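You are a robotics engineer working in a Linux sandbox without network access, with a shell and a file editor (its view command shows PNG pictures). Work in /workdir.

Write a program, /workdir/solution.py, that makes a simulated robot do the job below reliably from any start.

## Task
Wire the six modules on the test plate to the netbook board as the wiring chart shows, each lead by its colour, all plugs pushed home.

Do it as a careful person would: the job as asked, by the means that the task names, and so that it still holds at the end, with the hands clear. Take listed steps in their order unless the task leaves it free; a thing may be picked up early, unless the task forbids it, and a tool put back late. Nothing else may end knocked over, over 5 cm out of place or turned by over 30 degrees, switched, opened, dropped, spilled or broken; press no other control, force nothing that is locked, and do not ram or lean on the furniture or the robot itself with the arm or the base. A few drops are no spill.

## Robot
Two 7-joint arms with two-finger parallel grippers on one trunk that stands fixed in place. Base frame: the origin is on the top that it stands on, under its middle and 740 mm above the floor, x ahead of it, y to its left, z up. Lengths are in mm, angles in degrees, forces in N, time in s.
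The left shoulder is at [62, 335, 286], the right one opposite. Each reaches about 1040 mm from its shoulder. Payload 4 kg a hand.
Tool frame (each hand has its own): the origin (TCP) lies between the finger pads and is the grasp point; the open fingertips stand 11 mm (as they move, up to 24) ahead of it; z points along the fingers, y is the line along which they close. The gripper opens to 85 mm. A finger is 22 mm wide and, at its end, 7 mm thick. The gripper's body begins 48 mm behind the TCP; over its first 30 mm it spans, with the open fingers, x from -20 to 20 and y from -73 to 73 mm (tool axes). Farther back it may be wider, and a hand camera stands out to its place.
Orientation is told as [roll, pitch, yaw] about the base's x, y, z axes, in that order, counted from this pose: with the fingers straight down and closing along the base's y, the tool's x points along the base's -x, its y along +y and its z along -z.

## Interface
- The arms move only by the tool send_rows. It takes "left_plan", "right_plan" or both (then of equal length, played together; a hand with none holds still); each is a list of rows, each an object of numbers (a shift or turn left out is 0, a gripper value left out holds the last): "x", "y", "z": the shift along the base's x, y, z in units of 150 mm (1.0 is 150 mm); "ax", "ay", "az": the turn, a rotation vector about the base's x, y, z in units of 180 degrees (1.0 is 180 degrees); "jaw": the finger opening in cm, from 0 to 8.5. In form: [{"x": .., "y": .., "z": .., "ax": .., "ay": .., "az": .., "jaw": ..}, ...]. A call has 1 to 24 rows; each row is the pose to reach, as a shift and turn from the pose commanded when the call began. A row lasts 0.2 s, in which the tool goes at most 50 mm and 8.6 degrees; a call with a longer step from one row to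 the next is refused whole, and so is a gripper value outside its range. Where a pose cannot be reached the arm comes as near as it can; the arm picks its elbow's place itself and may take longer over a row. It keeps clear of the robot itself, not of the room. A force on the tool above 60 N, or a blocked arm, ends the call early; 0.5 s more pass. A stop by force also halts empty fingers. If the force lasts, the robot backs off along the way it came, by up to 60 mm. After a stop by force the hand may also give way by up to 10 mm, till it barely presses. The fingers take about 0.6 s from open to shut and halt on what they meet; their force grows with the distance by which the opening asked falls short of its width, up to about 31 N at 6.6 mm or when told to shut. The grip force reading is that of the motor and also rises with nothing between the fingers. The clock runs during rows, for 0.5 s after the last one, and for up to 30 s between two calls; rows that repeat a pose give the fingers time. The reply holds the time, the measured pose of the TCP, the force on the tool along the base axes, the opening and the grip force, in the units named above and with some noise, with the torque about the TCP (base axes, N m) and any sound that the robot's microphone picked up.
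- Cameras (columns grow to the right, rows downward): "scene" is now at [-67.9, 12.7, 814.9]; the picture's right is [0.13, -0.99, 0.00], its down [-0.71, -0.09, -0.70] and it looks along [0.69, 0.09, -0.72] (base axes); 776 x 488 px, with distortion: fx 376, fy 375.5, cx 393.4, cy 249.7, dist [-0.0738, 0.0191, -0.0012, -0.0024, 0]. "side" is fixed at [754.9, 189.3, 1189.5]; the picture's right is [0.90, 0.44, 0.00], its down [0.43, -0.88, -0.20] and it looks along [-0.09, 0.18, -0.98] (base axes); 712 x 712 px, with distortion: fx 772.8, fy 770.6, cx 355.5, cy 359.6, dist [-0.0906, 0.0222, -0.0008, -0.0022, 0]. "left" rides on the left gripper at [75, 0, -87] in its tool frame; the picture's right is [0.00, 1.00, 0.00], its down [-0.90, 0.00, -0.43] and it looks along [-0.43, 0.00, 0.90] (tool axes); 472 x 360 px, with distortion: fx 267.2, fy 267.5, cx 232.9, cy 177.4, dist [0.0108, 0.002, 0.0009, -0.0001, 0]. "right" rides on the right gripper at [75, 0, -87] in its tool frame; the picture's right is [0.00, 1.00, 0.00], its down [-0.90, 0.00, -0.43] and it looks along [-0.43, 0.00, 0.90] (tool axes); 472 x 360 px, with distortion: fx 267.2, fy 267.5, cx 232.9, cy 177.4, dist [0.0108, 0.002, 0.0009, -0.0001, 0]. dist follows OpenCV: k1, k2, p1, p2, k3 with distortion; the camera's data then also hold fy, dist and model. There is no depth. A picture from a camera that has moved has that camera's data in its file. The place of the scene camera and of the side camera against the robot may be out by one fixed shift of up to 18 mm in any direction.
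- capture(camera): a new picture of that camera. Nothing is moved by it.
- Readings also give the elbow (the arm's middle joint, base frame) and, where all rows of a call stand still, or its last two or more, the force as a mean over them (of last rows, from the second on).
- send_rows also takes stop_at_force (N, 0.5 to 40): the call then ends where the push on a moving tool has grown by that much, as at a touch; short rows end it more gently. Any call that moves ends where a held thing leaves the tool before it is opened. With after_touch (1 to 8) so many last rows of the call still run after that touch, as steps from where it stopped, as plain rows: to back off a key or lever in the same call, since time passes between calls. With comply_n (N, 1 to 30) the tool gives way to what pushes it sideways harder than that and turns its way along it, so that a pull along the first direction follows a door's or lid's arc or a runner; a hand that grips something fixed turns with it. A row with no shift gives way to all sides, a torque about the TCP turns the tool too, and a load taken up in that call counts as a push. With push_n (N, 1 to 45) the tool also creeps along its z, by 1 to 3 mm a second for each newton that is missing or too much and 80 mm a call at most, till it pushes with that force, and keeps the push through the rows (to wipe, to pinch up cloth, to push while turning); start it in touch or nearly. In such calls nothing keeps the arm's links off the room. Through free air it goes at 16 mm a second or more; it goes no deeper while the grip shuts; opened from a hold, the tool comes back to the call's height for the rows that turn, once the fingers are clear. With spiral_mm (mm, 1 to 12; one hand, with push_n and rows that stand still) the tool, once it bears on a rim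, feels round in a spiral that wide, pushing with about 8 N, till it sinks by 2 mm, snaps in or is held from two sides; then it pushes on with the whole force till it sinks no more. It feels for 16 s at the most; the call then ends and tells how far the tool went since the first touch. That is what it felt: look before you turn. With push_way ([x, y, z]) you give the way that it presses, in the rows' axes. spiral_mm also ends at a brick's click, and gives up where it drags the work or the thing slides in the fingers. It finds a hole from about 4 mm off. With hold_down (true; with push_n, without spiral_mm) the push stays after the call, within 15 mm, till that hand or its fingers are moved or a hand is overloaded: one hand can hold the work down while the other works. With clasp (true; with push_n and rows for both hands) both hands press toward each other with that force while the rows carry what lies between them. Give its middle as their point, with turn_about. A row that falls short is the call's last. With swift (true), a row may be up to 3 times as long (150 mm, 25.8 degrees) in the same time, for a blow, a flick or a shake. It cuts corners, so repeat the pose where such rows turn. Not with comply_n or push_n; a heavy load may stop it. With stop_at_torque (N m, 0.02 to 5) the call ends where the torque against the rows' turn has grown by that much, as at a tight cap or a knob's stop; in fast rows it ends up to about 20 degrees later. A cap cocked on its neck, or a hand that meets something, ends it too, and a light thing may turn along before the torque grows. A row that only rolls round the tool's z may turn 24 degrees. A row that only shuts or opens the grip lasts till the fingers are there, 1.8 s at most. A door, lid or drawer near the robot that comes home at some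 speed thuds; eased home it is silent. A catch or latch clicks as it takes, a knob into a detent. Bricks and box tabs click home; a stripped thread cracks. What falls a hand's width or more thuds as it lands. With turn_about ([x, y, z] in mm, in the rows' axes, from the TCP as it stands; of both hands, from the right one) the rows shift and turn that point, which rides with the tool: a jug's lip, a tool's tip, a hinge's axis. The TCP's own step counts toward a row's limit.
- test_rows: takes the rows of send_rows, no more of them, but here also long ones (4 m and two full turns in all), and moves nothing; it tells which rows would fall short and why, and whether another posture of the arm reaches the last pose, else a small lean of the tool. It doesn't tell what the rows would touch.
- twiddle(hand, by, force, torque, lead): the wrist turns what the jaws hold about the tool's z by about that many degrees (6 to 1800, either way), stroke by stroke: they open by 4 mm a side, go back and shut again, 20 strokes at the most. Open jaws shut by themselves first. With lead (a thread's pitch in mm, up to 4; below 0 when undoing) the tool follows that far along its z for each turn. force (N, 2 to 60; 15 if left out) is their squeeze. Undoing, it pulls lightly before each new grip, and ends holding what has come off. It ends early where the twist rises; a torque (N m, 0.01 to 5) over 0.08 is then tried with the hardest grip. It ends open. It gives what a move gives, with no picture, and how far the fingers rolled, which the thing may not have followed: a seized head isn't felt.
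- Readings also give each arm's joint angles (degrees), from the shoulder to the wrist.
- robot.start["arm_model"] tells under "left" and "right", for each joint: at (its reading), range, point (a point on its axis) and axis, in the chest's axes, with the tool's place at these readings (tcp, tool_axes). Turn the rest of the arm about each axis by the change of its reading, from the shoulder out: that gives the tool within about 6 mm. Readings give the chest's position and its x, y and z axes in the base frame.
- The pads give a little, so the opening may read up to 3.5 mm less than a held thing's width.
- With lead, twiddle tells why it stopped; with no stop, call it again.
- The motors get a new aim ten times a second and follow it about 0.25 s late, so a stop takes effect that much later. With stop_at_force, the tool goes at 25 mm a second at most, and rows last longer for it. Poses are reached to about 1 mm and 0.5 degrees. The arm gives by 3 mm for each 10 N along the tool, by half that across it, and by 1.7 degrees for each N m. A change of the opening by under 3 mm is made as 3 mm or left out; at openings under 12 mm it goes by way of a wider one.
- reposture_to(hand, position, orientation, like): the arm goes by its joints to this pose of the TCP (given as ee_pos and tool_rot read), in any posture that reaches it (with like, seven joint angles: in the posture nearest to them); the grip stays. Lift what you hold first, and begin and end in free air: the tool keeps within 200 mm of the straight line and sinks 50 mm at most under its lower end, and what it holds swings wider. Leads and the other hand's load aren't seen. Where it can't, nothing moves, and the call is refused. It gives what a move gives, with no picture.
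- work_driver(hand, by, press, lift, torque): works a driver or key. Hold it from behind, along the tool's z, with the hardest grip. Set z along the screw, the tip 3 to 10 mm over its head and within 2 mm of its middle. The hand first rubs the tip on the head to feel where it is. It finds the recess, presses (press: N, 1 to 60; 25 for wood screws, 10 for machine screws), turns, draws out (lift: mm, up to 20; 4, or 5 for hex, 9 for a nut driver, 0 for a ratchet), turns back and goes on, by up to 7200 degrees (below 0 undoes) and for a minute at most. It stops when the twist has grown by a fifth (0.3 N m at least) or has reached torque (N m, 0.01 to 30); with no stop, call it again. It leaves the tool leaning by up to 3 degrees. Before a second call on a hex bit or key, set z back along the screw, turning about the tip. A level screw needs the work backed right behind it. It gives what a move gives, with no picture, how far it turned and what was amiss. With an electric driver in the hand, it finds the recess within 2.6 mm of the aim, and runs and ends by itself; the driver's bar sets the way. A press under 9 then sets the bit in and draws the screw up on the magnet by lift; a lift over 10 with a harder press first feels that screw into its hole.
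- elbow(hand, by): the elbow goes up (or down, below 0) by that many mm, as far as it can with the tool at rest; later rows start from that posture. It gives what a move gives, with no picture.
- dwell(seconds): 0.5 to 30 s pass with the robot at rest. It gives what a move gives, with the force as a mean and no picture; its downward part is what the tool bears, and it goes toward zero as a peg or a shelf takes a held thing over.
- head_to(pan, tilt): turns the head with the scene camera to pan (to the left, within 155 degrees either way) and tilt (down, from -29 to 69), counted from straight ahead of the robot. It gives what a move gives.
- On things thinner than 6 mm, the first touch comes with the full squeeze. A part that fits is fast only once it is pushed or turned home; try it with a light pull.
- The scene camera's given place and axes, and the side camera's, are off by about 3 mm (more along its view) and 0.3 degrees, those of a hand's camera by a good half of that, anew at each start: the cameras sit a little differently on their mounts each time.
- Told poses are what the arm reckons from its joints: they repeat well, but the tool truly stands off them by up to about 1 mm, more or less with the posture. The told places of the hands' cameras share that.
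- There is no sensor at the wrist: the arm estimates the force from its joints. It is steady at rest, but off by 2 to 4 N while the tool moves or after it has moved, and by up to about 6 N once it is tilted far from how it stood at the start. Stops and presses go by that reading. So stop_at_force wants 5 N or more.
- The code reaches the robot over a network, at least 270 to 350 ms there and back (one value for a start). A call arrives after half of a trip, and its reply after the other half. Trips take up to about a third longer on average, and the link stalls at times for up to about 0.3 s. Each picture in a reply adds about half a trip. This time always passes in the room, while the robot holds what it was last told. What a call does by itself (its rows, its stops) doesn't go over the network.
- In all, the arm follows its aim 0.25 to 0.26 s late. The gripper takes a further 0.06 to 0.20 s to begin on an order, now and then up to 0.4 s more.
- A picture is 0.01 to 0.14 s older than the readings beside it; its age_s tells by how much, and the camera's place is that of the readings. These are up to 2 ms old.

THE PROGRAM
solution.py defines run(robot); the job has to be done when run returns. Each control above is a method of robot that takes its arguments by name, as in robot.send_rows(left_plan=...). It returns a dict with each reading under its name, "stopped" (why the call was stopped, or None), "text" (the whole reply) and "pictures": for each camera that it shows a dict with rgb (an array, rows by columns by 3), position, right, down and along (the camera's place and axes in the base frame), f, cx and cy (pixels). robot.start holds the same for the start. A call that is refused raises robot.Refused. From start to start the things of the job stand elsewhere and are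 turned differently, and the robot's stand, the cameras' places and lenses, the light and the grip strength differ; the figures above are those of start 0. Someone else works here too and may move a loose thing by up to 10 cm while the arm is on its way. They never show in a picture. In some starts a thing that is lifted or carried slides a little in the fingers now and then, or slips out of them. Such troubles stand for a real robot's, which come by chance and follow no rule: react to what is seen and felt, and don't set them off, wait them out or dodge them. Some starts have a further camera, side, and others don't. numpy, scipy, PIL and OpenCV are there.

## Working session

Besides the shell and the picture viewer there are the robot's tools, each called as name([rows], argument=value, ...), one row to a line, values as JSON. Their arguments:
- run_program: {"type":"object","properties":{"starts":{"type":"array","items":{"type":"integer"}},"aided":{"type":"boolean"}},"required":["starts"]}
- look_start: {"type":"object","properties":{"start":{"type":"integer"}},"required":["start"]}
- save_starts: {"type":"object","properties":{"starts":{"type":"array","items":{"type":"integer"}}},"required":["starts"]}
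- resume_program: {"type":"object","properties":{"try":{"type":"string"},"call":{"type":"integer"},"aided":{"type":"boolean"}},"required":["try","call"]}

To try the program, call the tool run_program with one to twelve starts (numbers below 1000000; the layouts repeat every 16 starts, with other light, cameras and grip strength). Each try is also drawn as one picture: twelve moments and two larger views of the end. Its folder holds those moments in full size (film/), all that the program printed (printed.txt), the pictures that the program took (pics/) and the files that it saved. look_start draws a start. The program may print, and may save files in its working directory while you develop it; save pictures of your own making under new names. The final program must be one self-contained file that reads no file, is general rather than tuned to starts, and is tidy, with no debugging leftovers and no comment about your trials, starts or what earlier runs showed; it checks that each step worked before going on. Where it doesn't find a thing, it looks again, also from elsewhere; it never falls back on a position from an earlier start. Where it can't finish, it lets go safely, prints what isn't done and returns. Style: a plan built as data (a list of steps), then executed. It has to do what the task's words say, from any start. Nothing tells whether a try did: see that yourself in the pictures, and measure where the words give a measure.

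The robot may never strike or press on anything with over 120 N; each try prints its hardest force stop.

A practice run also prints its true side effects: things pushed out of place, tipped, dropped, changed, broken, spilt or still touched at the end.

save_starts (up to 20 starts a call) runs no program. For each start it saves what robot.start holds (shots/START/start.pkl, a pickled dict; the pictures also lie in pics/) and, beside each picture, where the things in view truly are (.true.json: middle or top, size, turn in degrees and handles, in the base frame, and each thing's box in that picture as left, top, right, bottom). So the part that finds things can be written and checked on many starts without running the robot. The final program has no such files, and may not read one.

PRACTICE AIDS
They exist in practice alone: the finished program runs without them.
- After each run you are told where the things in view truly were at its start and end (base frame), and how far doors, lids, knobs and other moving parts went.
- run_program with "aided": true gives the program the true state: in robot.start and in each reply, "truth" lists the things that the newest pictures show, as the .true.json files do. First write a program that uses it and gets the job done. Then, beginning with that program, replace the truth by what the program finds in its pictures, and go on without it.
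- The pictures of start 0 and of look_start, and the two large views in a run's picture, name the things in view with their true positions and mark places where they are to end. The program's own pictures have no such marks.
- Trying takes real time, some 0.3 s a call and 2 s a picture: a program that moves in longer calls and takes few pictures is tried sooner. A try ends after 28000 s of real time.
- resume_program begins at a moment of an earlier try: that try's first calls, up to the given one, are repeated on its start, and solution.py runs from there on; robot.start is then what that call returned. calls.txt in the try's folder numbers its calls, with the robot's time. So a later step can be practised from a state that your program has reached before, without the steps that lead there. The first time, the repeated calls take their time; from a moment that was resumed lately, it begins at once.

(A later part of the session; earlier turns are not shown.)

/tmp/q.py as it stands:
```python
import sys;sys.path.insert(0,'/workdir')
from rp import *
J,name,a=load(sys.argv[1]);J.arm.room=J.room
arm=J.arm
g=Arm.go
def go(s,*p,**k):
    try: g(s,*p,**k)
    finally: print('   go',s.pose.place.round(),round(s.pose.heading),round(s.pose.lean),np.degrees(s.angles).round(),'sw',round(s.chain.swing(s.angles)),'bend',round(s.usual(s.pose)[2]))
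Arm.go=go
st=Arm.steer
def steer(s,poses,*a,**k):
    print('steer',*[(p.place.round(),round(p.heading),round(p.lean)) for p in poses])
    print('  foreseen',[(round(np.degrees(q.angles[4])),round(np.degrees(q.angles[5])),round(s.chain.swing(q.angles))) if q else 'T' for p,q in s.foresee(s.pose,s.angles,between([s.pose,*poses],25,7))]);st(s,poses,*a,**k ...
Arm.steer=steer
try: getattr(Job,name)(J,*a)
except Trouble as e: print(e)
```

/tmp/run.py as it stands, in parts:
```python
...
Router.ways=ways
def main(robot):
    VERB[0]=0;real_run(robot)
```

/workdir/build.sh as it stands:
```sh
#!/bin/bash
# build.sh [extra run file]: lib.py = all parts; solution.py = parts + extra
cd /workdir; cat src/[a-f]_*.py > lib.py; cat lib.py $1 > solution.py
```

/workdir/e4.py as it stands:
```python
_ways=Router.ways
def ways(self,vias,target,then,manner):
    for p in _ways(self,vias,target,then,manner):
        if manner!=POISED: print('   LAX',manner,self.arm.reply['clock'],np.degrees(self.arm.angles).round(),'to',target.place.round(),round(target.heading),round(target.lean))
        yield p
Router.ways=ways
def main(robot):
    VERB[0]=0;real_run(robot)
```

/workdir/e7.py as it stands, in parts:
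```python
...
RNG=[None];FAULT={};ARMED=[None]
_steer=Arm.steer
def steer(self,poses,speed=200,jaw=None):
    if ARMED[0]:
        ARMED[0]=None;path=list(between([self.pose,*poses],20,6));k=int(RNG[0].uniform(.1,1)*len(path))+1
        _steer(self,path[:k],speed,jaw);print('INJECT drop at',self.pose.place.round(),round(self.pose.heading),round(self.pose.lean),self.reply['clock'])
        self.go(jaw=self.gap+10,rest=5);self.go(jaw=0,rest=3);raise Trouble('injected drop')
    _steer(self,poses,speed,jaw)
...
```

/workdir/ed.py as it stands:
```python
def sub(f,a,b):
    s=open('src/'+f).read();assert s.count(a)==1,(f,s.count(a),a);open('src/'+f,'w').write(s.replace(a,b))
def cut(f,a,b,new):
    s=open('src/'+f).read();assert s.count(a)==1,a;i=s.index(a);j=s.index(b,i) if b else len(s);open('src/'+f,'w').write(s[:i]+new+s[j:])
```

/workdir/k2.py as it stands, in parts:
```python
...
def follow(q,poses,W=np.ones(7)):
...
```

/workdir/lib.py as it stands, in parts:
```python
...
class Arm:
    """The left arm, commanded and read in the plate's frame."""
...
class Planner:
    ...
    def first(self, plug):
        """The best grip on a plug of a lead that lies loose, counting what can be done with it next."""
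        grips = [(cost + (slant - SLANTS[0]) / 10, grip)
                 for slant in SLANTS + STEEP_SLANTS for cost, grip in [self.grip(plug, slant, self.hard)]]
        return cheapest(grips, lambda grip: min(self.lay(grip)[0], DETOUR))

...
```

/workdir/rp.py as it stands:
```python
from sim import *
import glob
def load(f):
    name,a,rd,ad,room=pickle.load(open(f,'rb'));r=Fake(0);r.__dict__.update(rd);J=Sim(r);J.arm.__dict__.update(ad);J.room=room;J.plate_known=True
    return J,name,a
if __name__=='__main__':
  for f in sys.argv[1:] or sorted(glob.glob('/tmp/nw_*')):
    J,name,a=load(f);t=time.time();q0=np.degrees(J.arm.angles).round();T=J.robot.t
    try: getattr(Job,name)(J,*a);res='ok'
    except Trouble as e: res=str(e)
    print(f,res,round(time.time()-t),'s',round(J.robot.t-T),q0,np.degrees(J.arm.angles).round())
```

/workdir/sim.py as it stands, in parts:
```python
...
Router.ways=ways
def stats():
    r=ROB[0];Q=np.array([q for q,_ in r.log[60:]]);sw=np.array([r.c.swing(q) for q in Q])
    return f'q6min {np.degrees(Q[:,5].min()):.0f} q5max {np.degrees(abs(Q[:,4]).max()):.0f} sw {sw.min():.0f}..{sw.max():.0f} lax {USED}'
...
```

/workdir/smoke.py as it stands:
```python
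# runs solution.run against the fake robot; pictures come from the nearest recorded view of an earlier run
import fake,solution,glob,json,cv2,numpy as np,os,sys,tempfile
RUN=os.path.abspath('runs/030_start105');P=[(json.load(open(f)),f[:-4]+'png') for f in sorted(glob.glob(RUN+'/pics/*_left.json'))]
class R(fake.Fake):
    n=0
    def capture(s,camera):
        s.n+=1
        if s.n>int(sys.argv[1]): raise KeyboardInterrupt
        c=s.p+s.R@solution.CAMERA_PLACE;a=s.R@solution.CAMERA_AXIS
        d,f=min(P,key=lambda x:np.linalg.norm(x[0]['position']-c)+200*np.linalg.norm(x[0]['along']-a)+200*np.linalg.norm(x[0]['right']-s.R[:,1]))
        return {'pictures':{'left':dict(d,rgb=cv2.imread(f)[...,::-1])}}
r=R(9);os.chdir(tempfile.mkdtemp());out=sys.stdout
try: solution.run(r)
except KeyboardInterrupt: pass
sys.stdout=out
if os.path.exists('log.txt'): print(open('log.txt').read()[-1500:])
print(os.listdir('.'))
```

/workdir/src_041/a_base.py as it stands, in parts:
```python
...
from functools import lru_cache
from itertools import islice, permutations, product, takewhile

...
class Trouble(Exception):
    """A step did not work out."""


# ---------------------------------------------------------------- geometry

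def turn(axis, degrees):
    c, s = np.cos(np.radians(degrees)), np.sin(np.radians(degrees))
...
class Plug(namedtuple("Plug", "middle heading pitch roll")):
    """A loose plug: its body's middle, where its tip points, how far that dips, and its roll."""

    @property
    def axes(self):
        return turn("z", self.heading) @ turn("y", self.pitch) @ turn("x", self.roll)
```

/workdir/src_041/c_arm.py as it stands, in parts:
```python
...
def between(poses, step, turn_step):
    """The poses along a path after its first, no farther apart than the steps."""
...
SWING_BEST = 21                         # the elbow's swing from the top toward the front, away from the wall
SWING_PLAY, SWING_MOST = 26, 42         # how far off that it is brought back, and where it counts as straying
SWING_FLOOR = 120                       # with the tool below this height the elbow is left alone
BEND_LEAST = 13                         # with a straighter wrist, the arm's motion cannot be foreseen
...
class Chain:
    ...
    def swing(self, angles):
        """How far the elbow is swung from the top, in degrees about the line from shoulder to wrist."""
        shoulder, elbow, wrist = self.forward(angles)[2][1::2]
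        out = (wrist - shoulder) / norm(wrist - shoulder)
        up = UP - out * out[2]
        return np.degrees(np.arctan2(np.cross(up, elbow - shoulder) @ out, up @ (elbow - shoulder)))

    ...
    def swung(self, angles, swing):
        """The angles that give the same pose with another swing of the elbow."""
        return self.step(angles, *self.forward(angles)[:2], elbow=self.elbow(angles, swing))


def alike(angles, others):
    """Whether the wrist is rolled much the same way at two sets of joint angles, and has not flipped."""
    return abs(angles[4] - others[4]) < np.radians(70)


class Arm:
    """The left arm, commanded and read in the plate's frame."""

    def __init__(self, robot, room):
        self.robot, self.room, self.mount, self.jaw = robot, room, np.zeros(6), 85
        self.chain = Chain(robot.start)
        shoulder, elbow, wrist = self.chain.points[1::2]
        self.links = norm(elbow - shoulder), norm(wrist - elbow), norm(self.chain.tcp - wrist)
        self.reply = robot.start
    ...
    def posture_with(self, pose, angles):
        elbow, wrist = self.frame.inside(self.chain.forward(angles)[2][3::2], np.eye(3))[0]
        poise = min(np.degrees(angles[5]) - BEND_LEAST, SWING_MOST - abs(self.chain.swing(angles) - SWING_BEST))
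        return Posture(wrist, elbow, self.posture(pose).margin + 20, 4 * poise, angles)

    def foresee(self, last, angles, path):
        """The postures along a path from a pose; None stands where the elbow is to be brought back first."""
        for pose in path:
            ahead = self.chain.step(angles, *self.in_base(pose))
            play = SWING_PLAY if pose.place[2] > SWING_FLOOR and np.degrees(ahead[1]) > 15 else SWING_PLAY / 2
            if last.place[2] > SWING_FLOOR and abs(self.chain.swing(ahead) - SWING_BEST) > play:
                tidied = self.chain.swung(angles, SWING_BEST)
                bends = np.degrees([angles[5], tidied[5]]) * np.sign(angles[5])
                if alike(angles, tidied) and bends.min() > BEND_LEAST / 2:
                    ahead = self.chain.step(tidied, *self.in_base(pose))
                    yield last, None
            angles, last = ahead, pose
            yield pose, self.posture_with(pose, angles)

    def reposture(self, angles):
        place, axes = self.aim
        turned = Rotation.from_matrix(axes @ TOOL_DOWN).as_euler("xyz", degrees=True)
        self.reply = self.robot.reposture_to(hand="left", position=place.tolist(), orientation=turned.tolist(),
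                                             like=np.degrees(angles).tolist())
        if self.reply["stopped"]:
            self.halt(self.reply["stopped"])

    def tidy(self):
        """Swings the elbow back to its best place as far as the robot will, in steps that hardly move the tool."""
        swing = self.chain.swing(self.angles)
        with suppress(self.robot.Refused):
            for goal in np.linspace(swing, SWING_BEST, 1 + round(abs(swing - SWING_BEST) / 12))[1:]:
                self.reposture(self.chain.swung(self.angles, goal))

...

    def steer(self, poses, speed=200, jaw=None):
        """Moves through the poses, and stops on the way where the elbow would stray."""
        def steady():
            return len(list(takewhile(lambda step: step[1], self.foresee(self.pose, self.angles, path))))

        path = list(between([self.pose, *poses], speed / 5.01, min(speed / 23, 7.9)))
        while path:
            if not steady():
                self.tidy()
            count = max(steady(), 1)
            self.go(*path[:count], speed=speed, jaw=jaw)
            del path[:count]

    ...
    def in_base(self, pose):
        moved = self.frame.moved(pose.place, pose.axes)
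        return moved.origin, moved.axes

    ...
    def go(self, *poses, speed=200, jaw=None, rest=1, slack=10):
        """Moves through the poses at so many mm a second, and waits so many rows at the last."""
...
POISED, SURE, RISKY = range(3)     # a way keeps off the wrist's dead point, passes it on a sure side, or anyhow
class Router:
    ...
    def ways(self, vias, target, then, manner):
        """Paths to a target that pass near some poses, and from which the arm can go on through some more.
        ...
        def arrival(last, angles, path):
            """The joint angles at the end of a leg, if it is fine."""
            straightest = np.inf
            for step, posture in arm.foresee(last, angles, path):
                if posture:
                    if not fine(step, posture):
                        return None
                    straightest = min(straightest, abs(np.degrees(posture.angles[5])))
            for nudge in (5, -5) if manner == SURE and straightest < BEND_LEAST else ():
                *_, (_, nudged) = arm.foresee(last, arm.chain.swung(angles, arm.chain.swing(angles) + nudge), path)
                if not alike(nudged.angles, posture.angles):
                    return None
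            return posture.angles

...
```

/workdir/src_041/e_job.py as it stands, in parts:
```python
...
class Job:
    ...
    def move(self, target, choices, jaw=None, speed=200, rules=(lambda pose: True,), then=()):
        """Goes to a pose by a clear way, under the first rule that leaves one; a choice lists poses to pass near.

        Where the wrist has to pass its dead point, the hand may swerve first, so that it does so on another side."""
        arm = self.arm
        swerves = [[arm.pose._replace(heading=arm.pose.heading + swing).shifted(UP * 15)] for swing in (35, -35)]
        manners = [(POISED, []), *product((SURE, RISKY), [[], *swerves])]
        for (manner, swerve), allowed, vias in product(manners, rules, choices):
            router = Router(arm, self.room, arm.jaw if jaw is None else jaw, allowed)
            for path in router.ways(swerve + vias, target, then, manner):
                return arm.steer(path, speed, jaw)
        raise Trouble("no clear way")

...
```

```bash
cd /workdir && tail -12 /tmp/sim1.txt | cut -c1-300; ls /tmp/nw_*; python3 - <<'E'
import re
L=open('/workdir/lib.py').read().split('\n');print(L[670],L[742],L[750],sep='\n')
E
```

```text
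      dev 2.0 at z 223.0
      dev 1.0 at z 153.0
      dev 1.0 at z 153.0
   carry to [196. -94. 219.] 270
   insert Entry(socket='DRIVE', heading=270) t 194.8 gap 85
      dev 4.0 at z 186.0
      dev 4.0 at z 186.0
      dev 4.0 at z 130.0
      dev 3.0 at z 179.0
      dev 3.0 at z 179.0
      dev 9.0 at z 179.0
      dev 31.0 at z 184.0
/tmp/nw_bring_over_1_1_232.pkl
            self.go(*path[:count], speed=speed, jaw=jaw)
                self.halt(stopped or "the arm fell short")
        raise Trouble(why)
```

```bash
cd /workdir && ./build.sh /dev/null; OMP_NUM_THREADS=1 python3 /tmp/q.py /tmp/nw_bring_over_1_1_232.pkl 2>&1 | cut -c1-900
```

```text
   go [ 169. -130.   75.] 155 -52 [  23.   65.   44.   86. -137.   15.   96.] sw 38 bend 10
steer (array([118.,  13., 182.]), 131, -22) (array([ 83., -11., 176.]), 270, -5) (array([ 59., -15., 166.]), 270, 38) (array([ 32., -38., 138.]), 270, 38)
  foreseen [(-126, 14, 29), (-109, 8, 16), (-83, 11, 14), (-67, 23, 21), (-61, 31, 23), (-56, 39, 25), (-51, 46, 26), (-47, 53, 27), (-46, 52, 29), (-45, 53, 32), (-44, 54, 34), (-43, 55, 37), (-43, 57, 40), (-42, 60, 43), (-42, 63, 45), 'T', (-16, 58, 23), (-17, 62, 25), (-18, 65, 27), (-19, 69, 29), (-20, 72, 31), (-21, 75, 32), (-23, 78, 33), (-24, 81, 35), (-26, 84, 36), (-27, 86, 36), (-29, 87, 37), (-31, 88, 38), (-32, 89, 39), (-34, 90, 39), (-36, 83, 36), (-40, 78, 33), (-44, 73, 30), (-49, 69, 27), (-54, 65, 23), (-60, 63, 20), (-66, 62, 18), (-67, 60, 17), (-69, 57, 16)]
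   go [105.   5. 180.] 181 -16 [ -25.   49.  -37.   67. -137.  -64.  119.] sw -29 bend 57
      dev 3.0 at z 179.0
      dev 3.0 at z 179.0
      dev 9.0 at z 179.0
      dev 31.0 at z 184.0
   go [106.  79.  78.] 262 -15 [ -15.   83.    3.    2. -175. -117.   73.] sw -28 bend 72
the arm fell short
```

```bash
cd /workdir && python3 - <<'E'
from ed import *
sub('a_base.py','''    """A step did not work out."""
''','''    """A step did not work out."""


class Jam(Trouble):
    """A move was given up because a joint would have come to its end."""
''')
cut('c_arm.py','    def foresee(self, last, angles, path):','    def reposture(self, angles):','''    def follow(self, last, angles, pose):
        """The joint angles after a short move; near the wrist's dead point it is followed in smaller steps."""
        for step in between([last, pose], 8, 2.5) if bend_of(angles) < 2 * BEND_LEAST else [pose]:
            angles = self.chain.step(angles, *self.in_base(step))
        return angles

    def foresee(self, last, angles, path):
        """The postures along a path from a pose; None stands where the elbow is to be brought back first."""
        for pose in path:
            ahead = self.follow(last, angles, pose)
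            play = SWING_PLAY if pose.place[2] > SWING_FLOOR and np.degrees(ahead[1]) > 15 else SWING_PLAY / 2
            if last.place[2] > SWING_FLOOR and abs(self.chain.swing(ahead) - SWING_BEST) > play:
                tidied = self.chain.swung(angles, SWING_BEST)
                if alike(angles, tidied) and min(bend_of(angles), bend_of(tidied)) > BEND_LEAST / 2:
                    ahead = self.follow(last, tidied, pose)
                    yield last, None
            angles, last = ahead, pose
            yield pose, self.posture_with(pose, angles)

''')
cut('c_arm.py','def alike(angles, others):','class Arm:','''def bend_of(angles):
    return abs(np.degrees(angles[5]))


def alike(angles, others):
    """Whether the wrist is bent and rolled much the same way at two sets of joint angles."""
    return angles[5] * others[5] > 0 and abs(angles[4] - others[4]) < np.radians(70)


''')
cut('c_arm.py','    def steer(self, poses, speed=200, jaw=None):','    @property\n    def actual','''    def stretch(self, path):
        """How many poses of a path the arm can take at once: till the elbow strays or the dead point is passed."""
        passing = False
        for count, (_, posture) in enumerate(self.foresee(self.pose, self.angles, path)):
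            if posture is None or passing and bend_of(posture.angles) > 2 * BEND_LEAST:
                return max(count, 1)
            passing = passing or bend_of(posture.angles) < BEND_LEAST
        return len(path)

    def steer(self, poses, speed=200, jaw=None):
        """Moves through the poses stretch by stretch; if one leaves the arm unable to go on, it is taken back."""
        path, back = list(between([self.pose, *poses], speed / 5.01, min(speed / 23, 7.9))), []
        while path:
            postures = [posture for _, posture in self.foresee(self.pose, self.angles, path)]
            if any((posture.angles == self.chain.range.T).any() for posture in postures if posture):
                self.go(*back, speed=speed)
                raise Jam("a joint would come to its end")
            if postures[0] is None:
                self.tidy()
            count = self.stretch(path)
            back = [self.pose, *path[:count - 1]][::-1]
            self.go(*path[:count], speed=speed, jaw=jaw)
            del path[:count]

''')
sub('c_arm.py','straightest = min(straightest, abs(np.degrees(posture.angles[5])))','straightest = min(straightest, bend_of(posture.angles))')
sub('c_arm.py','if manner == SURE and straightest < BEND_LEAST else ():','if manner != RISKY and straightest < BEND_LEAST else ():')
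sub('e_job.py','''            for path in router.ways(swerve + vias, target, then, manner):
                return arm.steer(path, speed, jaw)
''','''            with suppress(Jam):
                for path in router.ways(swerve + vias, target, then, manner):
                    return arm.steer(path, speed, jaw)
''')
sub('a_base.py',', product, takewhile',', product')
E
grep -n takewhile src/*.py; ./build.sh /dev/null; python3 lint.py; OMP_NUM_THREADS=1 python3 /tmp/q.py /tmp/nw_bring_over_1_1_232.pkl 2>&1 | cut -c1-900;  cat /tmp/sa.txt /tmp/sb.txt | cut -c1-250
```

```text
1832 lines; over 120: 0 over 130: 0
   go [ 169. -130.   75.] 155 -52 [  23.   65.   44.   86. -137.   15.   96.] sw 38 bend 10
steer (array([167.,  32., 165.]), 88, -19) (array([ 83., -11., 176.]), 270, -5) (array([ 59., -15., 166.]), 270, 38) (array([ 32., -38., 138.]), 270, 38)
  foreseen [(-127, 19, 32), (-112, 21, 25), (-96, 26, 23), (-85, 34, 24), (-77, 41, 25), (-70, 49, 27), (-65, 56, 28), (-61, 63, 29), (-57, 70, 29), (-53, 76, 30), (-50, 81, 31), (-51, 78, 32), (-51, 75, 33), (-51, 72, 34), (-51, 70, 35), (-51, 69, 37), (-51, 67, 38), (-50, 67, 40), (-50, 67, 42), (-50, 67, 44), (-50, 68, 46), 'T', (-24, 60, 23), (-24, 62, 25), (-25, 64, 27), (-25, 66, 29), (-26, 69, 31), (-27, 71, 33), (-27, 74, 35), (-28, 76, 36), (-29, 79, 38), (-30, 81, 39), (-31, 83, 40), (-33, 85, 41), (-34, 87, 42), (-35, 88, 43), (-36, 90, 44), (-38, 91, 45), (-39, 91, 45), (-42, 85, 42), (-45, 80, 39), (-49, 75, 36), (-54, 72, 32), (-59, 69, 29), (-64, 67, 26), (-70, 66, 23), (-72, 64, 23), (-73, 61, 22)]
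   go [137.  16. 169.] 154 -14 [ 10.  55.  57.  65. -50.  68.  23.] sw 45 bend 59
      dev 3.0 at z 168.0
      dev 3.0 at z 168.0
   go [ 32. -38. 138.] 270 38 [ -3.  46.  32.  91. -73.  61. -64.] sw 22 bend 59
   go [ 32. -38.  87.] 270 38 [ -4.  51.  30.  92. -78.  58. -58.] sw 22 bend 57
14 ok 479s cpu 234 ['bwogry'] q6min -26 q5max 144 sw -5..48 lax ['grasp', 'grasp'] 
13 ok 497s cpu 203 ['bwogry'] q6min 7 q5max 153 sw -5..53 lax ['bring_over'] 
15 ok 495s cpu 205 ['bwogry'] q6min 8 q5max 153 sw -5..50 lax [] 
8 ok 501s cpu 296 ['bwogry'] q6min -29 q5max 152 sw -5..48 lax ['grasp'] 
0 ok 466s cpu 210 ['bwogry'] q6min -29 q5max 144 sw -5..60 lax ['grasp'] 
1 FAIL Trouble('the arm fell short') halt:751 < go:743 < go:8 < steer:671 chart [-54. 250.   3.] == orange   insert Entry(socket='DRIVE', heading=270) t 194.8 gap 85
```

```bash
cd /workdir && pkill -f sim.py; sleep 1; rm -f /tmp/nw_*.pkl; python3 - <<'E'
s=open('sim.py').read()
if 'JAM' not in s:
    s=s.replace("def stats():","_s=Arm.steer\ndef steer(self,*a,**k):\n    try: _s(self,*a,**k)\n    except Jam: USED.append('JAM');print('JAM',self.pose);raise\nArm.steer=steer\ndef stats():")
    open('sim.py','w').write(s)
s=open('e4.py').read()
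s=s.replace("def main(robot):","_steer=Arm.steer\ndef steer(self,*a,**k):\n    try: _steer(self,*a,**k)\n    except Jam: print('   JAM',self.reply['clock'],np.degrees(self.angles).round());TROUBLES.append('jam');raise\nArm.steer=steer\ndef main(robot):")
open('e4.py','w').write(s)
E
cat dev.py e4.py > /tmp/run.py; ./build.sh /tmp/run.py; OMP_NUM_THREADS=1 python3 smoke.py 17 | tail -5; rm -rf src_041; cp -r src src_041
OMP_NUM_THREADS=1 nohup python3 sim.py 1 1 2 3 7 10 12 14 13 > /tmp/sa.txt 2>&1 &
OMP_NUM_THREADS=1 nohup python3 sim.py 1 5 6 4 11 9 15 8 0 > /tmp/sb.txt 2>&1 &
sleep 500; cat /tmp/sa.txt /tmp/sb.txt | cut -c1-250
```

```text
      dev 5.0 at z 204.0
      dev 4.0 at z 204.0
   fit 1 blue [-87.8 -69.8  14. ] [-177.8    2.5   91.5] 0.452

['log.txt', 'trouble_51.pkl']
1 ok 487s cpu 201 ['bwogry'] q6min 9 q5max 156 sw -5..55 lax [] 
2 ok 466s cpu 232 ['obwgry'] q6min 16 q5max 151 sw -11..63 lax [] 
5 ok 496s cpu 240 ['bwogry'] q6min -32 q5max 152 sw -5..60 lax ['grasp'] 
6 ok 476s cpu 242 ['bwogry'] q6min 10 q5max 153 sw -5..50 lax ['bring_over'] 
```

run_program(starts=[524,525,526,527,528,529,530,531,532,533,534,535])

```text
start 524: the program ran to its end; ended at 1249 s after 558 calls; force stops 0; side effects: none; picture: runs/041_start524/film.png
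truly, at the start (base frame, mm): white lead middle [815.0, 584.0, 2.0]; white plug middle [915.0, 497.0, 5.0], turned 49.0 degrees; white plug middle [716.0, 670.0, 5.0], turned 49.0 degrees; green lead middle [382.0, 192.0, 2.0]; green plug middle [489.0, 111.0, 6.0], turned 53.0 degrees; green plug middle [275.0, 272.0, 6.0], turned 53.0 degrees; blue lead middle [770.0, 552.0, 2.0]; blue plug middle [856.0, 453.0, 5.0], turned 41.0 degrees; blue plug middle [684.0, 652.0, 5.0], turned 41.0 degrees; yellow lead middle [390.0, 312.0, 2.0]; yellow plug middle [499.0, 237.0, 6.0], turned 55.0 degrees; yellow plug middle [282.0, 387.0, 6.0], turned 55.0 degrees; orange lead middle [492.0, 218.0, 2.0]; orange plug middle [609.0, 158.0, 5.0], turned 63.0 degrees; orange plug middle [375.0, 277.0, 5.0], turned 63.0 degrees; red lead middle [863.0, 627.0, 2.0]
truly, at the end (base frame, mm): white lead middle [585.0, 378.0, 75.0]; white plug middle [647.0, 417.0, 38.0], turned -136.0 degrees; white plug middle [503.0, 374.0, 38.0], turned 45.0 degrees; green lead middle [617.0, 326.0, 59.0]; green plug middle [643.0, 330.0, 37.0], turned 15.0 degrees; green plug middle [554.0, 323.0, 35.0], turned 1.0 degrees; blue lead middle [595.0, 304.0, 57.0]; blue plug middle [602.0, 372.0, 38.0], turned 46.0 degrees; blue plug middle [605.0, 272.0, 38.0], turned 45.0 degrees; yellow lead middle [600.0, 449.0, 78.0]; yellow plug middle [561.0, 412.0, 38.0], turned 105.0 degrees; yellow plug middle [644.0, 516.0, 38.0], turned 75.0 degrees; orange lead middle [711.0, 409.0, 57.0]; orange plug middle [688.0, 376.0, 38.0], turned -135.0 degrees; orange plug middle [695.0, 464.0, 38.0], turned 45.0 degrees; red lead middle [677.0, 442.0, 77.0]
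END 12

start 525: the program ran to its end; ended at 1273 s after 566 calls; force stops 0; side effects: none; picture: runs/041_start525/film.png
truly, at the start (base frame, mm): white lead middle [797.0, 620.0, 2.0]; white plug middle [872.0, 511.0, 5.0], turned 35.0 degrees; white plug middle [723.0, 728.0, 5.0], turned 35.0 degrees; green lead middle [337.0, 238.0, 2.0]; green plug middle [436.0, 148.0, 6.0], turned 48.0 degrees; green plug middle [238.0, 328.0, 6.0], turned 48.0 degrees; blue lead middle [708.0, 638.0, 2.0]; blue plug middle [779.0, 527.0, 5.0], turned 33.0 degrees; blue plug middle [636.0, 748.0, 5.0], turned 33.0 degrees; yellow lead middle [399.0, 270.0, 2.0]; yellow plug middle [513.0, 203.0, 6.0], turned 60.0 degrees; yellow plug middle [285.0, 337.0, 6.0], turned 60.0 degrees; orange lead middle [419.0, 208.0, 2.0]; orange plug middle [528.0, 134.0, 5.0], turned 56.0 degrees; orange plug middle [310.0, 282.0, 5.0], turned 56.0 degrees; red lead middle [766.0, 691.0, 2.0]
truly, at the end (base frame, mm): white lead middle [583.0, 374.0, 72.0]; white plug middle [647.0, 417.0, 38.0], turned -136.0 degrees; white plug middle [503.0, 374.0, 38.0], turned 46.0 degrees; green lead middle [617.0, 326.0, 59.0]; green plug middle [643.0, 330.0, 37.0], turned 15.0 degrees; green plug middle [554.0, 323.0, 35.0], turned 0.0 degrees; blue lead middle [597.0, 304.0, 58.0]; blue plug middle [604.0, 272.0, 38.0], turned -135.0 degrees; blue plug middle [602.0, 371.0, 38.0], turned -134.0 degrees; yellow lead middle [603.0, 447.0, 79.0]; yellow plug middle [561.0, 412.0, 37.0], turned 104.0 degrees; yellow plug middle [644.0, 515.0, 37.0], turned 74.0 degrees; orange lead middle [696.0, 400.0, 57.0]; orange plug middle [695.0, 464.0, 38.0], turned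 -137.0 degrees; orange plug middle [688.0, 375.0, 38.0], turned 45.0 degrees; red lead middle [675.0, 439.0, 75.0]
END 12

start 526: the program ran to its end; ended at 1200 s after 515 calls; force stops 0; side effects: none; picture: runs/041_start526/film.png
truly, at the start (base frame, mm): white lead middle [812.0, 572.0, 2.0]; white plug middle [908.0, 482.0, 5.0], turned 47.0 degrees; white plug middle [715.0, 662.0, 5.0], turned 47.0 degrees; green lead middle [405.0, 165.0, 2.0]; green plug middle [508.0, 79.0, 6.0], turned 50.0 degrees; green plug middle [302.0, 251.0, 6.0], turned 50.0 degrees; blue lead middle [690.0, 640.0, 2.0]; blue plug middle [795.0, 560.0, 5.0], turned 53.0 degrees; blue plug middle [585.0, 720.0, 5.0], turned 53.0 degrees; yellow lead middle [471.0, 253.0, 2.0]; yellow plug middle [569.0, 166.0, 6.0], turned 49.0 degrees; yellow plug middle [372.0, 340.0, 6.0], turned 48.0 degrees; orange lead middle [454.0, 196.0, 2.0]; orange plug middle [539.0, 96.0, 5.0], turned 41.0 degrees; orange plug middle [368.0, 296.0, 5.0], turned 41.0 degrees; red lead middle [797.0, 663.0, 2.0]
truly, at the end (base frame, mm): white lead middle [586.0, 378.0, 81.0]; white plug middle [647.0, 416.0, 38.0], turned -135.0 degrees; white plug middle [503.0, 374.0, 38.0], turned 45.0 degrees; green lead middle [593.0, 307.0, 70.0]; green plug middle [643.0, 330.0, 35.0], turned 15.0 degrees; green plug middle [554.0, 323.0, 35.0], turned -15.0 degrees; blue lead middle [613.0, 312.0, 51.0]; blue plug middle [605.0, 272.0, 38.0], turned -135.0 degrees; blue plug middle [602.0, 371.0, 38.0], turned 44.0 degrees; yellow lead middle [595.0, 450.0, 68.0]; yellow plug middle [561.0, 413.0, 38.0], turned 105.0 degrees; yellow plug middle [644.0, 515.0, 38.0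], turned 75.0 degrees; orange lead middle [695.0, 402.0, 58.0]; orange plug middle [688.0, 376.0, 38.0], turned -135.0 degrees; orange plug middle [695.0, 465.0, 38.0], turned 45.0 degrees; red lead middle [679.0, 443.0, 79.0]
END 12

start 527: the program ran to its end; ended at 1305 s after 555 calls; force stops 0; side effects: none; picture: runs/041_start527/film.png
truly, at the start (base frame, mm): white lead middle [800.0, 583.0, 2.0]; white plug middle [884.0, 482.0, 5.0], turned 37.0 degrees; white plug middle [721.0, 687.0, 5.0], turned 32.0 degrees; green lead middle [387.0, 228.0, 2.0]; green plug middle [482.0, 134.0, 6.0], turned 42.0 degrees; green plug middle [289.0, 319.0, 6.0], turned 44.0 degrees; blue lead middle [737.0, 544.0, 2.0]; blue plug middle [840.0, 462.0, 5.0], turned 52.0 degrees; blue plug middle [633.0, 625.0, 5.0], turned 52.0 degrees; yellow lead middle [447.0, 280.0, 2.0]; yellow plug middle [527.0, 176.0, 6.0], turned 38.0 degrees; yellow plug middle [366.0, 383.0, 6.0], turned 38.0 degrees; orange lead middle [429.0, 182.0, 4.0]; orange plug middle [509.0, 78.0, 5.0], turned 39.0 degrees; orange plug middle [350.0, 287.0, 5.0], turned 37.0 degrees; red lead middle [801.0, 636.0, 3.0]
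truly, at the end (base frame, mm): white lead middle [558.0, 382.0, 59.0]; white plug middle [646.0, 416.0, 38.0], turned -135.0 degrees; white plug middle [503.0, 374.0, 38.0], turned -135.0 degrees; green lead middle [617.0, 326.0, 58.0]; green plug middle [643.0, 331.0, 36.0], turned 14.0 degrees; green plug middle [554.0, 323.0, 36.0], turned 16.0 degrees; blue lead middle [620.0, 314.0, 57.0]; blue plug middle [604.0, 272.0, 39.0], turned -135.0 degrees; blue plug middle [602.0, 371.0, 38.0], turned 44.0 degrees; yellow lead middle [600.0, 448.0, 79.0]; yellow plug middle [561.0, 412.0, 37.0], turned 105.0 degrees; yellow plug middle [644.0, 515.0, 38.0], turned 75.0 degrees; orange lead middle [712.0, 409.0, 58.0]; orange plug middle [695.0, 464.0, 38.0], turned -135.0 degrees; orange plug middle [688.0, 376.0, 38.0], turned 45.0 degrees; red lead middle [671.0, 434.0, 69.0]
END 12 jam | jam

start 528: the program ran to its end; ended at 1261 s after 551 calls; force stops 0; side effects: none; picture: runs/041_start528/film.png
truly, at the start (base frame, mm): white lead middle [824.0, 570.0, 2.0]; white plug middle [904.0, 465.0, 5.0], turned 37.0 degrees; white plug middle [744.0, 674.0, 5.0], turned 37.0 degrees; green lead middle [368.0, 275.0, 2.0]; green plug middle [442.0, 163.0, 6.0], turned 33.0 degrees; green plug middle [295.0, 387.0, 6.0], turned 32.0 degrees; blue lead middle [754.0, 578.0, 2.0]; blue plug middle [854.0, 494.0, 5.0], turned 50.0 degrees; blue plug middle [653.0, 662.0, 5.0], turned 50.0 degrees; yellow lead middle [464.0, 286.0, 2.0]; yellow plug middle [539.0, 178.0, 6.0], turned 35.0 degrees; yellow plug middle [389.0, 394.0, 6.0], turned 35.0 degrees; orange lead middle [423.0, 181.0, 3.0]; orange plug middle [480.0, 63.0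, 5.0], turned 28.0 degrees; orange plug middle [380.0, 305.0, 5.0], turned 14.0 degrees; red lead middle [790.0, 663.0, 2.0]
truly, at the end (base frame, mm): white lead middle [581.0, 396.0, 71.0]; white plug middle [503.0, 374.0, 38.0], turned 45.0 degrees; white plug middle [647.0, 417.0, 38.0], turned 45.0 degrees; green lead middle [599.0, 311.0, 61.0]; green plug middle [643.0, 330.0, 35.0], turned 15.0 degrees; green plug middle [554.0, 323.0, 35.0], turned 15.0 degrees; blue lead middle [592.0, 306.0, 64.0]; blue plug middle [602.0, 371.0, 39.0], turned 45.0 degrees; blue plug middle [605.0, 272.0, 38.0], turned 45.0 degrees; yellow lead middle [594.0, 447.0, 69.0]; yellow plug middle [644.0, 515.0, 39.0], turned -91.0 degrees; yellow plug middle [561.0, 412.0, 39.0], turned -75.0 degrees; orange lead middle [711.0, 410.0, 58.0]; orange plug middle [688.0, 376.0, 38.0], turned -135.0 degrees; orange plug middle [695.0, 464.0, 38.0], turned 44.0 degrees; red lead middle [676.0, 441.0, 77.0]
END 12 jam

start 529: the program ran to its end; ended at 1265 s after 566 calls; force stops 0; side effects: none; picture: runs/041_start529/film.png
truly, at the start (base frame, mm): white lead middle [830.0, 602.0, 2.0]; white plug middle [899.0, 490.0, 5.0], turned 32.0 degrees; white plug middle [760.0, 714.0, 5.0], turned 32.0 degrees; green lead middle [368.0, 246.0, 2.0]; green plug middle [470.0, 159.0, 6.0], turned 50.0 degrees; green plug middle [265.0, 332.0, 6.0], turned 50.0 degrees; blue lead middle [774.0, 559.0, 2.0]; blue plug middle [868.0, 467.0, 5.0], turned 46.0 degrees; blue plug middle [680.0, 650.0, 5.0], turned 46.0 degrees; yellow lead middle [489.0, 249.0, 2.0]; yellow plug middle [578.0, 152.0, 6.0], turned 43.0 degrees; yellow plug middle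 [399.0, 346.0, 6.0], turned 43.0 degrees; orange lead middle [406.0, 256.0, 2.0]; orange plug middle [505.0, 169.0, 5.0], turned 49.0 degrees; orange plug middle [306.0, 342.0, 5.0], turned 49.0 degrees; red lead middle [730.0, 660.0, 2.0]
truly, at the end (base frame, mm): white lead middle [568.0, 383.0, 68.0]; white plug middle [646.0, 416.0, 38.0], turned -135.0 degrees; white plug middle [503.0, 374.0, 38.0], turned -135.0 degrees; green lead middle [617.0, 326.0, 59.0]; green plug middle [643.0, 330.0, 37.0], turned 15.0 degrees; green plug middle [554.0, 323.0, 35.0], turned 1.0 degrees; blue lead middle [607.0, 304.0, 57.0]; blue plug middle [601.0, 371.0, 38.0], turned -136.0 degrees; blue plug middle [604.0, 272.0, 38.0], turned 45.0 degrees; yellow lead middle [594.0, 447.0, 64.0]; yellow plug middle [644.0, 515.0, 38.0], turned -106.0 degrees; yellow plug middle [561.0, 413.0, 38.0], turned -75.0 degrees; orange lead middle [707.0, 411.0, 52.0]; orange plug middle [688.0, 376.0, 38.0], turned -135.0 degrees; orange plug middle [695.0, 465.0, 38.0], turned 45.0 degrees; red lead middle [673.0, 439.0, 75.0]
END 12

start 530: the program ran to its end; ended at 1264 s after 561 calls; force stops 0; side effects: none; picture: runs/041_start530/film.png
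truly, at the start (base frame, mm): white lead middle [817.0, 571.0, 2.0]; white plug middle [917.0, 486.0, 5.0], turned 50.0 degrees; white plug middle [716.0, 656.0, 5.0], turned 50.0 degrees; green lead middle [330.0, 245.0, 2.0]; green plug middle [423.0, 148.0, 6.0], turned 44.0 degrees; green plug middle [237.0, 341.0, 6.0], turned 43.0 degrees; blue lead middle [732.0, 568.0, 2.0]; blue plug middle [843.0, 497.0, 5.0], turned 58.0 degrees; blue plug middle [621.0, 638.0, 5.0], turned 58.0 degrees; yellow lead middle [395.0, 295.0, 2.0]; yellow plug middle [505.0, 222.0, 6.0], turned 57.0 degrees; yellow plug middle [284.0, 367.0, 6.0], turned 57.0 degrees; orange lead middle [406.0, 225.0, 2.0]; orange plug middle [514.0, 151.0, 5.0], turned 57.0 degrees; orange plug middle [303.0, 307.0, 5.0], turned 48.0 degrees; red lead middle [840.0, 633.0, 2.0]
truly, at the end (base frame, mm): white lead middle [582.0, 395.0, 72.0]; white plug middle [503.0, 374.0, 38.0], turned 45.0 degrees; white plug middle [647.0, 416.0, 38.0], turned 46.0 degrees; green lead middle [617.0, 326.0, 59.0]; green plug middle [643.0, 331.0, 37.0], turned 15.0 degrees; green plug middle [554.0, 323.0, 36.0], turned 1.0 degrees; blue lead middle [594.0, 305.0, 61.0]; blue plug middle [602.0, 371.0, 38.0], turned 46.0 degrees; blue plug middle [605.0, 272.0, 39.0], turned 45.0 degrees; yellow lead middle [595.0, 449.0, 69.0]; yellow plug middle [561.0, 412.0, 39.0], turned 105.0 degrees; yellow plug middle [644.0, 515.0, 37.0], turned 75.0 degrees; orange lead middle [707.0, 407.0, 56.0]; orange plug middle [688.0, 376.0, 38.0], turned -135.0 degrees; orange plug middle [695.0, 464.0, 38.0], turned 45.0 degrees; red lead middle [677.0, 442.0, 78.0]
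END 12

start 531: the program ran to its end; ended at 1374 s after 616 calls; force stops 0; side effects: none; picture: runs/041_start531/film.png
truly, at the start (base frame, mm): white lead middle [801.0, 580.0, 2.0]; white plug middle [895.0, 488.0, 5.0], turned 46.0 degrees; white plug middle [707.0, 672.0, 5.0], turned 46.0 degrees; green lead middle [383.0, 184.0, 2.0]; green plug middle [474.0, 86.0, 6.0], turned 43.0 degrees; green plug middle [292.0, 282.0, 6.0], turned 43.0 degrees; blue lead middle [710.0, 602.0, 2.0]; blue plug middle [796.0, 502.0, 5.0], turned 41.0 degrees; blue plug middle [624.0, 701.0, 5.0], turned 41.0 degrees; yellow lead middle [433.0, 273.0, 3.0]; yellow plug middle [527.0, 180.0, 6.0], turned 45.0 degrees; yellow plug middle [339.0, 365.0, 6.0], turned 45.0 degrees; orange lead middle [470.0, 225.0, 2.0]; orange plug middle [581.0, 154.0, 5.0], turned 58.0 degrees; orange plug middle [359.0, 295.0, 5.0], turned 58.0 degrees; red lead middle [849.0, 651.0, 2.0]
truly, at the end (base frame, mm): white lead middle [578.0, 387.0, 83.0]; white plug middle [647.0, 416.0, 38.0], turned -135.0 degrees; white plug middle [503.0, 374.0, 38.0], turned 44.0 degrees; green lead middle [592.0, 306.0, 72.0]; green plug middle [643.0, 330.0, 36.0], turned 15.0 degrees; green plug middle [554.0, 323.0, 36.0], turned 0.0 degrees; blue lead middle [613.0, 307.0, 62.0]; blue plug middle [605.0, 272.0, 38.0], turned -135.0 degrees; blue plug middle [602.0, 371.0, 38.0], turned -134.0 degrees; yellow lead middle [603.0, 447.0, 79.0]; yellow plug middle [561.0, 412.0, 37.0], turned 105.0 degrees; yellow plug middle [644.0, 515.0, 37.0], turned 75.0 degrees; orange lead middle [670.0, 411.0, 79.0]; orange plug middle [688.0, 376.0, 38.0], turned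 -134.0 degrees; orange plug middle [695.0, 465.0, 38.0], turned 45.0 degrees; red lead middle [677.0, 440.0, 75.0]
END 12 280:the plug does not go home

start 532: the program ran to its end; ended at 1214 s after 530 calls; force stops 0; side effects: none; picture: runs/041_start532/film.png
truly, at the start (base frame, mm): white lead middle [829.0, 557.0, 2.0]; white plug middle [925.0, 467.0, 5.0], turned 47.0 degrees; white plug middle [733.0, 646.0, 5.0], turned 47.0 degrees; green lead middle [366.0, 258.0, 2.0]; green plug middle [455.0, 158.0, 6.0], turned 41.0 degrees; green plug middle [276.0, 358.0, 6.0], turned 42.0 degrees; blue lead middle [735.0, 569.0, 2.0]; blue plug middle [848.0, 503.0, 5.0], turned 60.0 degrees; blue plug middle [621.0, 635.0, 5.0], turned 60.0 degrees; yellow lead middle [467.0, 276.0, 2.0]; yellow plug middle [544.0, 169.0, 6.0], turned 36.0 degrees; yellow plug middle [390.0, 382.0, 6.0], turned 36.0 degrees; orange lead middle [407.0, 183.0, 3.0]; orange plug middle [485.0, 77.0, 5.0], turned 42.0 degrees; orange plug middle [339.0, 295.0, 6.0], turned 32.0 degrees; red lead middle [845.0, 639.0, 2.0]
truly, at the end (base frame, mm): white lead middle [583.0, 393.0, 73.0]; white plug middle [503.0, 374.0, 38.0], turned 44.0 degrees; white plug middle [647.0, 417.0, 38.0], turned 45.0 degrees; green lead middle [603.0, 321.0, 53.0]; green plug middle [554.0, 323.0, 35.0], turned -45.0 degrees; green plug middle [643.0, 330.0, 37.0], turned -15.0 degrees; blue lead middle [588.0, 306.0, 63.0]; blue plug middle [602.0, 371.0, 39.0], turned 45.0 degrees; blue plug middle [605.0, 272.0, 39.0], turned 45.0 degrees; yellow lead middle [601.0, 448.0, 79.0]; yellow plug middle [561.0, 412.0, 37.0], turned 105.0 degrees; yellow plug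 middle [644.0, 515.0, 38.0], turned 75.0 degrees; orange lead middle [697.0, 400.0, 58.0]; orange plug middle [688.0, 376.0, 38.0], turned -135.0 degrees; orange plug middle [695.0, 465.0, 38.0], turned 45.0 degrees; red lead middle [677.0, 442.0, 77.0]
END 12

start 533: the program ran to its end; ended at 1281 s after 544 calls; force stops 0; side effects: none; picture: runs/041_start533/film.png
truly, at the start (base frame, mm): white lead middle [836.0, 573.0, 2.0]; white plug middle [929.0, 479.0, 5.0], turned 45.0 degrees; white plug middle [743.0, 666.0, 5.0], turned 45.0 degrees; green lead middle [340.0, 259.0, 2.0]; green plug middle [447.0, 178.0, 6.0], turned 53.0 degrees; green plug middle [233.0, 339.0, 6.0], turned 53.0 degrees; blue lead middle [748.0, 598.0, 2.0]; blue plug middle [826.0, 492.0, 5.0], turned 37.0 degrees; blue plug middle [669.0, 703.0, 5.0], turned 37.0 degrees; yellow lead middle [468.0, 255.0, 2.0]; yellow plug middle [562.0, 162.0, 6.0], turned 45.0 degrees; yellow plug middle [374.0, 347.0, 6.0], turned 45.0 degrees; orange lead middle [431.0, 217.0, 2.0]; orange plug middle [529.0, 129.0, 5.0], turned 48.0 degrees; orange plug middle [333.0, 305.0, 5.0], turned 48.0 degrees; red lead middle [785.0, 656.0, 2.0]
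truly, at the end (base frame, mm): white lead middle [562.0, 383.0, 63.0]; white plug middle [646.0, 416.0, 38.0], turned -135.0 degrees; white plug middle [503.0, 374.0, 38.0], turned -135.0 degrees; green lead middle [600.0, 318.0, 53.0]; green plug middle [554.0, 323.0, 35.0], turned -45.0 degrees; green plug middle [643.0, 330.0, 35.0], turned -15.0 degrees; blue lead middle [610.0, 312.0, 52.0]; blue plug middle [602.0, 371.0, 38.0], turned -136.0 degrees; blue plug middle [605.0, 273.0, 38.0], turned 45.0 degrees; yellow lead middle [602.0, 448.0, 79.0]; yellow plug middle [561.0, 413.0, 37.0], turned 105.0 degrees; yellow plug middle [644.0, 515.0, 38.0], turned 75.0 degrees; orange lead middle [708.0, 412.0, 53.0]; orange plug middle [688.0, 375.0, 38.0], turned -135.0 degrees; orange plug middle [695.0, 464.0, 38.0], turned 44.0 degrees; red lead middle [677.0, 442.0, 77.0]
END 12

start 534: the program ran to its end; ended at 1217 s after 537 calls; force stops 0; side effects: none; picture: runs/041_start534/film.png
truly, at the start (base frame, mm): white lead middle [797.0, 629.0, 2.0]; white plug middle [879.0, 526.0, 5.0], turned 39.0 degrees; white plug middle [714.0, 731.0, 5.0], turned 39.0 degrees; green lead middle [396.0, 159.0, 2.0]; green plug middle [485.0, 58.0, 6.0], turned 42.0 degrees; green plug middle [307.0, 259.0, 6.0], turned 42.0 degrees; blue lead middle [706.0, 618.0, 2.0]; blue plug middle [815.0, 544.0, 5.0], turned 56.0 degrees; blue plug middle [597.0, 691.0, 5.0], turned 56.0 degrees; yellow lead middle [495.0, 232.0, 2.0]; yellow plug middle [596.0, 148.0, 6.0], turned 50.0 degrees; yellow plug middle [394.0, 316.0, 6.0], turned 50.0 degrees; orange lead middle [458.0, 197.0, 2.0]; orange plug middle [550.0, 103.0, 5.0],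 turned 45.0 degrees; orange plug middle [366.0, 290.0, 5.0], turned 44.0 degrees; red lead middle [841.0, 649.0, 2.0]
truly, at the end (base frame, mm): white lead middle [583.0, 375.0, 77.0]; white plug middle [647.0, 417.0, 38.0], turned -136.0 degrees; white plug middle [503.0, 374.0, 38.0], turned 45.0 degrees; green lead middle [617.0, 325.0, 59.0]; green plug middle [643.0, 330.0, 37.0], turned 15.0 degrees; green plug middle [554.0, 323.0, 36.0], turned 0.0 degrees; blue lead middle [594.0, 305.0, 57.0]; blue plug middle [602.0, 371.0, 38.0], turned 45.0 degrees; blue plug middle [604.0, 272.0, 38.0], turned 45.0 degrees; yellow lead middle [602.0, 447.0, 79.0]; yellow plug middle [561.0, 413.0, 37.0], turned 105.0 degrees; yellow plug middle [644.0, 515.0, 38.0], turned 74.0 degrees; orange lead middle [704.0, 407.0, 55.0]; orange plug middle [688.0, 376.0, 38.0], turned -135.0 degrees; orange plug middle [695.0, 464.0, 38.0], turned 45.0 degrees; red lead middle [671.0, 434.0, 66.0]
END 12

start 535: the program ran to its end; ended at 1393 s after 591 calls; force stops 0; side effects: none; picture: runs/041_start535/film.png
truly, at the start (base frame, mm): white lead middle [853.0, 573.0, 2.0]; white plug middle [968.0, 509.0, 5.0], turned 61.0 degrees; white plug middle [738.0, 637.0, 5.0], turned 61.0 degrees; green lead middle [348.0, 227.0, 2.0]; green plug middle [427.0, 118.0, 6.0], turned 36.0 degrees; green plug middle [269.0, 335.0, 6.0], turned 36.0 degrees; blue lead middle [758.0, 577.0, 2.0]; blue plug middle [839.0, 473.0, 5.0], turned 38.0 degrees; blue plug middle [677.0, 680.0, 5.0], turned 38.0 degrees; yellow lead middle [497.0, 234.0, 2.0]; yellow plug middle [586.0, 137.0, 6.0], turned 43.0 degrees; yellow plug middle [408.0, 331.0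, 6.0], turned 43.0 degrees; orange lead middle [423.0, 257.0, 2.0]; orange plug middle [509.0, 157.0, 5.0], turned 41.0 degrees; orange plug middle [337.0, 356.0, 5.0], turned 41.0 degrees; red lead middle [813.0, 672.0, 2.0]
truly, at the end (base frame, mm): white lead middle [572.0, 387.0, 77.0]; white plug middle [647.0, 417.0, 38.0], turned -136.0 degrees; white plug middle [503.0, 374.0, 38.0], turned 44.0 degrees; green lead middle [585.0, 306.0, 80.0]; green plug middle [643.0, 330.0, 35.0], turned 15.0 degrees; green plug middle [554.0, 323.0, 35.0], turned -30.0 degrees; blue lead middle [608.0, 305.0, 56.0]; blue plug middle [602.0, 371.0, 38.0], turned -136.0 degrees; blue plug middle [605.0, 273.0, 38.0], turned 45.0 degrees; yellow lead middle [596.0, 444.0, 64.0]; yellow plug middle [644.0, 515.0, 38.0], turned -106.0 degrees; yellow plug middle [561.0, 412.0, 39.0], turned -75.0 degrees; orange lead middle [702.0, 404.0, 54.0]; orange plug middle [688.0, 375.0, 38.0], turned -136.0 degrees; orange plug middle [695.0, 464.0, 38.0], turned 45.0 degrees; red lead middle [676.0, 442.0, 78.0]
END 12 432:the free end had to be laid out anew | jam
```

```bash
cd /workdir; cat /tmp/sa.txt /tmp/sb.txt | cut -c1-200; for d in runs/041_*; do echo $d; grep -h -B1 -E "JAM|TROUBLE|leant|BARE|Trying" $d/log.txt | cut -c1-220; done; grep -c LAX runs/041_*/log.txt | tr '\n' ' '; grep -h "LAX 2" runs/041_*/log.txt
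```

```text
1 ok 487s cpu 201 ['bwogry'] q6min 9 q5max 156 sw -5..55 lax [] 
2 ok 466s cpu 232 ['obwgry'] q6min 16 q5max 151 sw -11..63 lax [] 
3 ok 480s cpu 701 ['obwgry'] q6min -3 q5max 128 sw -4..49 lax [] 
7 ok 509s cpu 1062 ['bwogry'] q6min 10 q5max 152 sw -5..49 lax ['bring_over', 'bring_over!', 'bring_over'] 
10 ok 565s cpu 950 ['bwogry', 'green:the hand has'] q6min -34 q5max 155 sw -7..50 lax ['grasp', 'bring_over'] 
12 ok 490s cpu 290 ['bwogry'] q6min 13 q5max 149 sw -5..50 lax ['bring_over'] 
5 ok 496s cpu 240 ['bwogry'] q6min -32 q5max 152 sw -5..60 lax ['grasp'] 
6 ok 476s cpu 242 ['bwogry'] q6min 10 q5max 153 sw -5..50 lax ['bring_over'] 
4 ok 473s cpu 834 ['obwgry'] q6min 3 q5max 143 sw -5..61 lax [] 
11 ok 490s cpu 1360 ['bwogry'] q6min -26 q5max 147 sw -5..51 lax ['grasp', 'grasp', 'bring_over'] 
9 ok 501s cpu 549 ['bwogry'] q6min 15 q5max 145 sw -5..64 lax [] 
runs/041_start524
runs/041_start525
runs/041_start526
runs/041_start527
   grip at [  83. -161.    4.] h 139 slant 38 jaw 31 t 193.3
   JAM 224.4 [  29.   59.   45.  107. -149.   36.  121.]
   LAX 1 224.4 [  29.   59.   45.  107. -149.   36.  121.] to [-100.  -52.  126.] 270 38
   JAM 231.8 [  28.   58.   43.  106. -150.   35.  123.]
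runs/041_start528
   carry to [234. 100. 219.] 315
   JAM 1125.2 [ 50.  14.  72. 109. -40.  65.  92.]
runs/041_start529
runs/041_start530
runs/041_start531
   carry to [-340.   -5.  303.] 270
Trying to wire the orange lead: the plug does not go home
TROUBLE 280.0 insert < h < seat_first < first_end < wire < carry_out [-340.  245.   78.] 270 -46 gap 26.8
runs/041_start532
runs/041_start533
runs/041_start534
runs/041_start535
   push 10.6 [ 3. -0. 12.] [32.4  0.5] True True
Trying to wire the white lead: the free end had to be laid out anew
TROUBLE 431.7 second_end < wire < carry_out [ 32.  57. 117.] 270 33 gap 26.8
--
   LAX 1 654.7 [-33.  73. -57.  86. -48. -45.  84.] to [ 32. -38. 138.] 270 38
   JAM 690.8 [-32.  72. -56.  86. -48. -45.  82.]
runs/041_start524/log.txt:1 runs/041_start525/log.txt:0 runs/041_start526/log.txt:3 runs/041_start527/log.txt:3 runs/041_start528/log.txt:0 runs/041_start529/log.txt:1 runs/041_start530/log.txt:1 runs/041_start531/log.txt:0 runs/041_start532/log.txt:0 runs/041_start533/log.txt:2 runs/041_start534/log.txt:2 runs/041_start535/log.txt:3 
```

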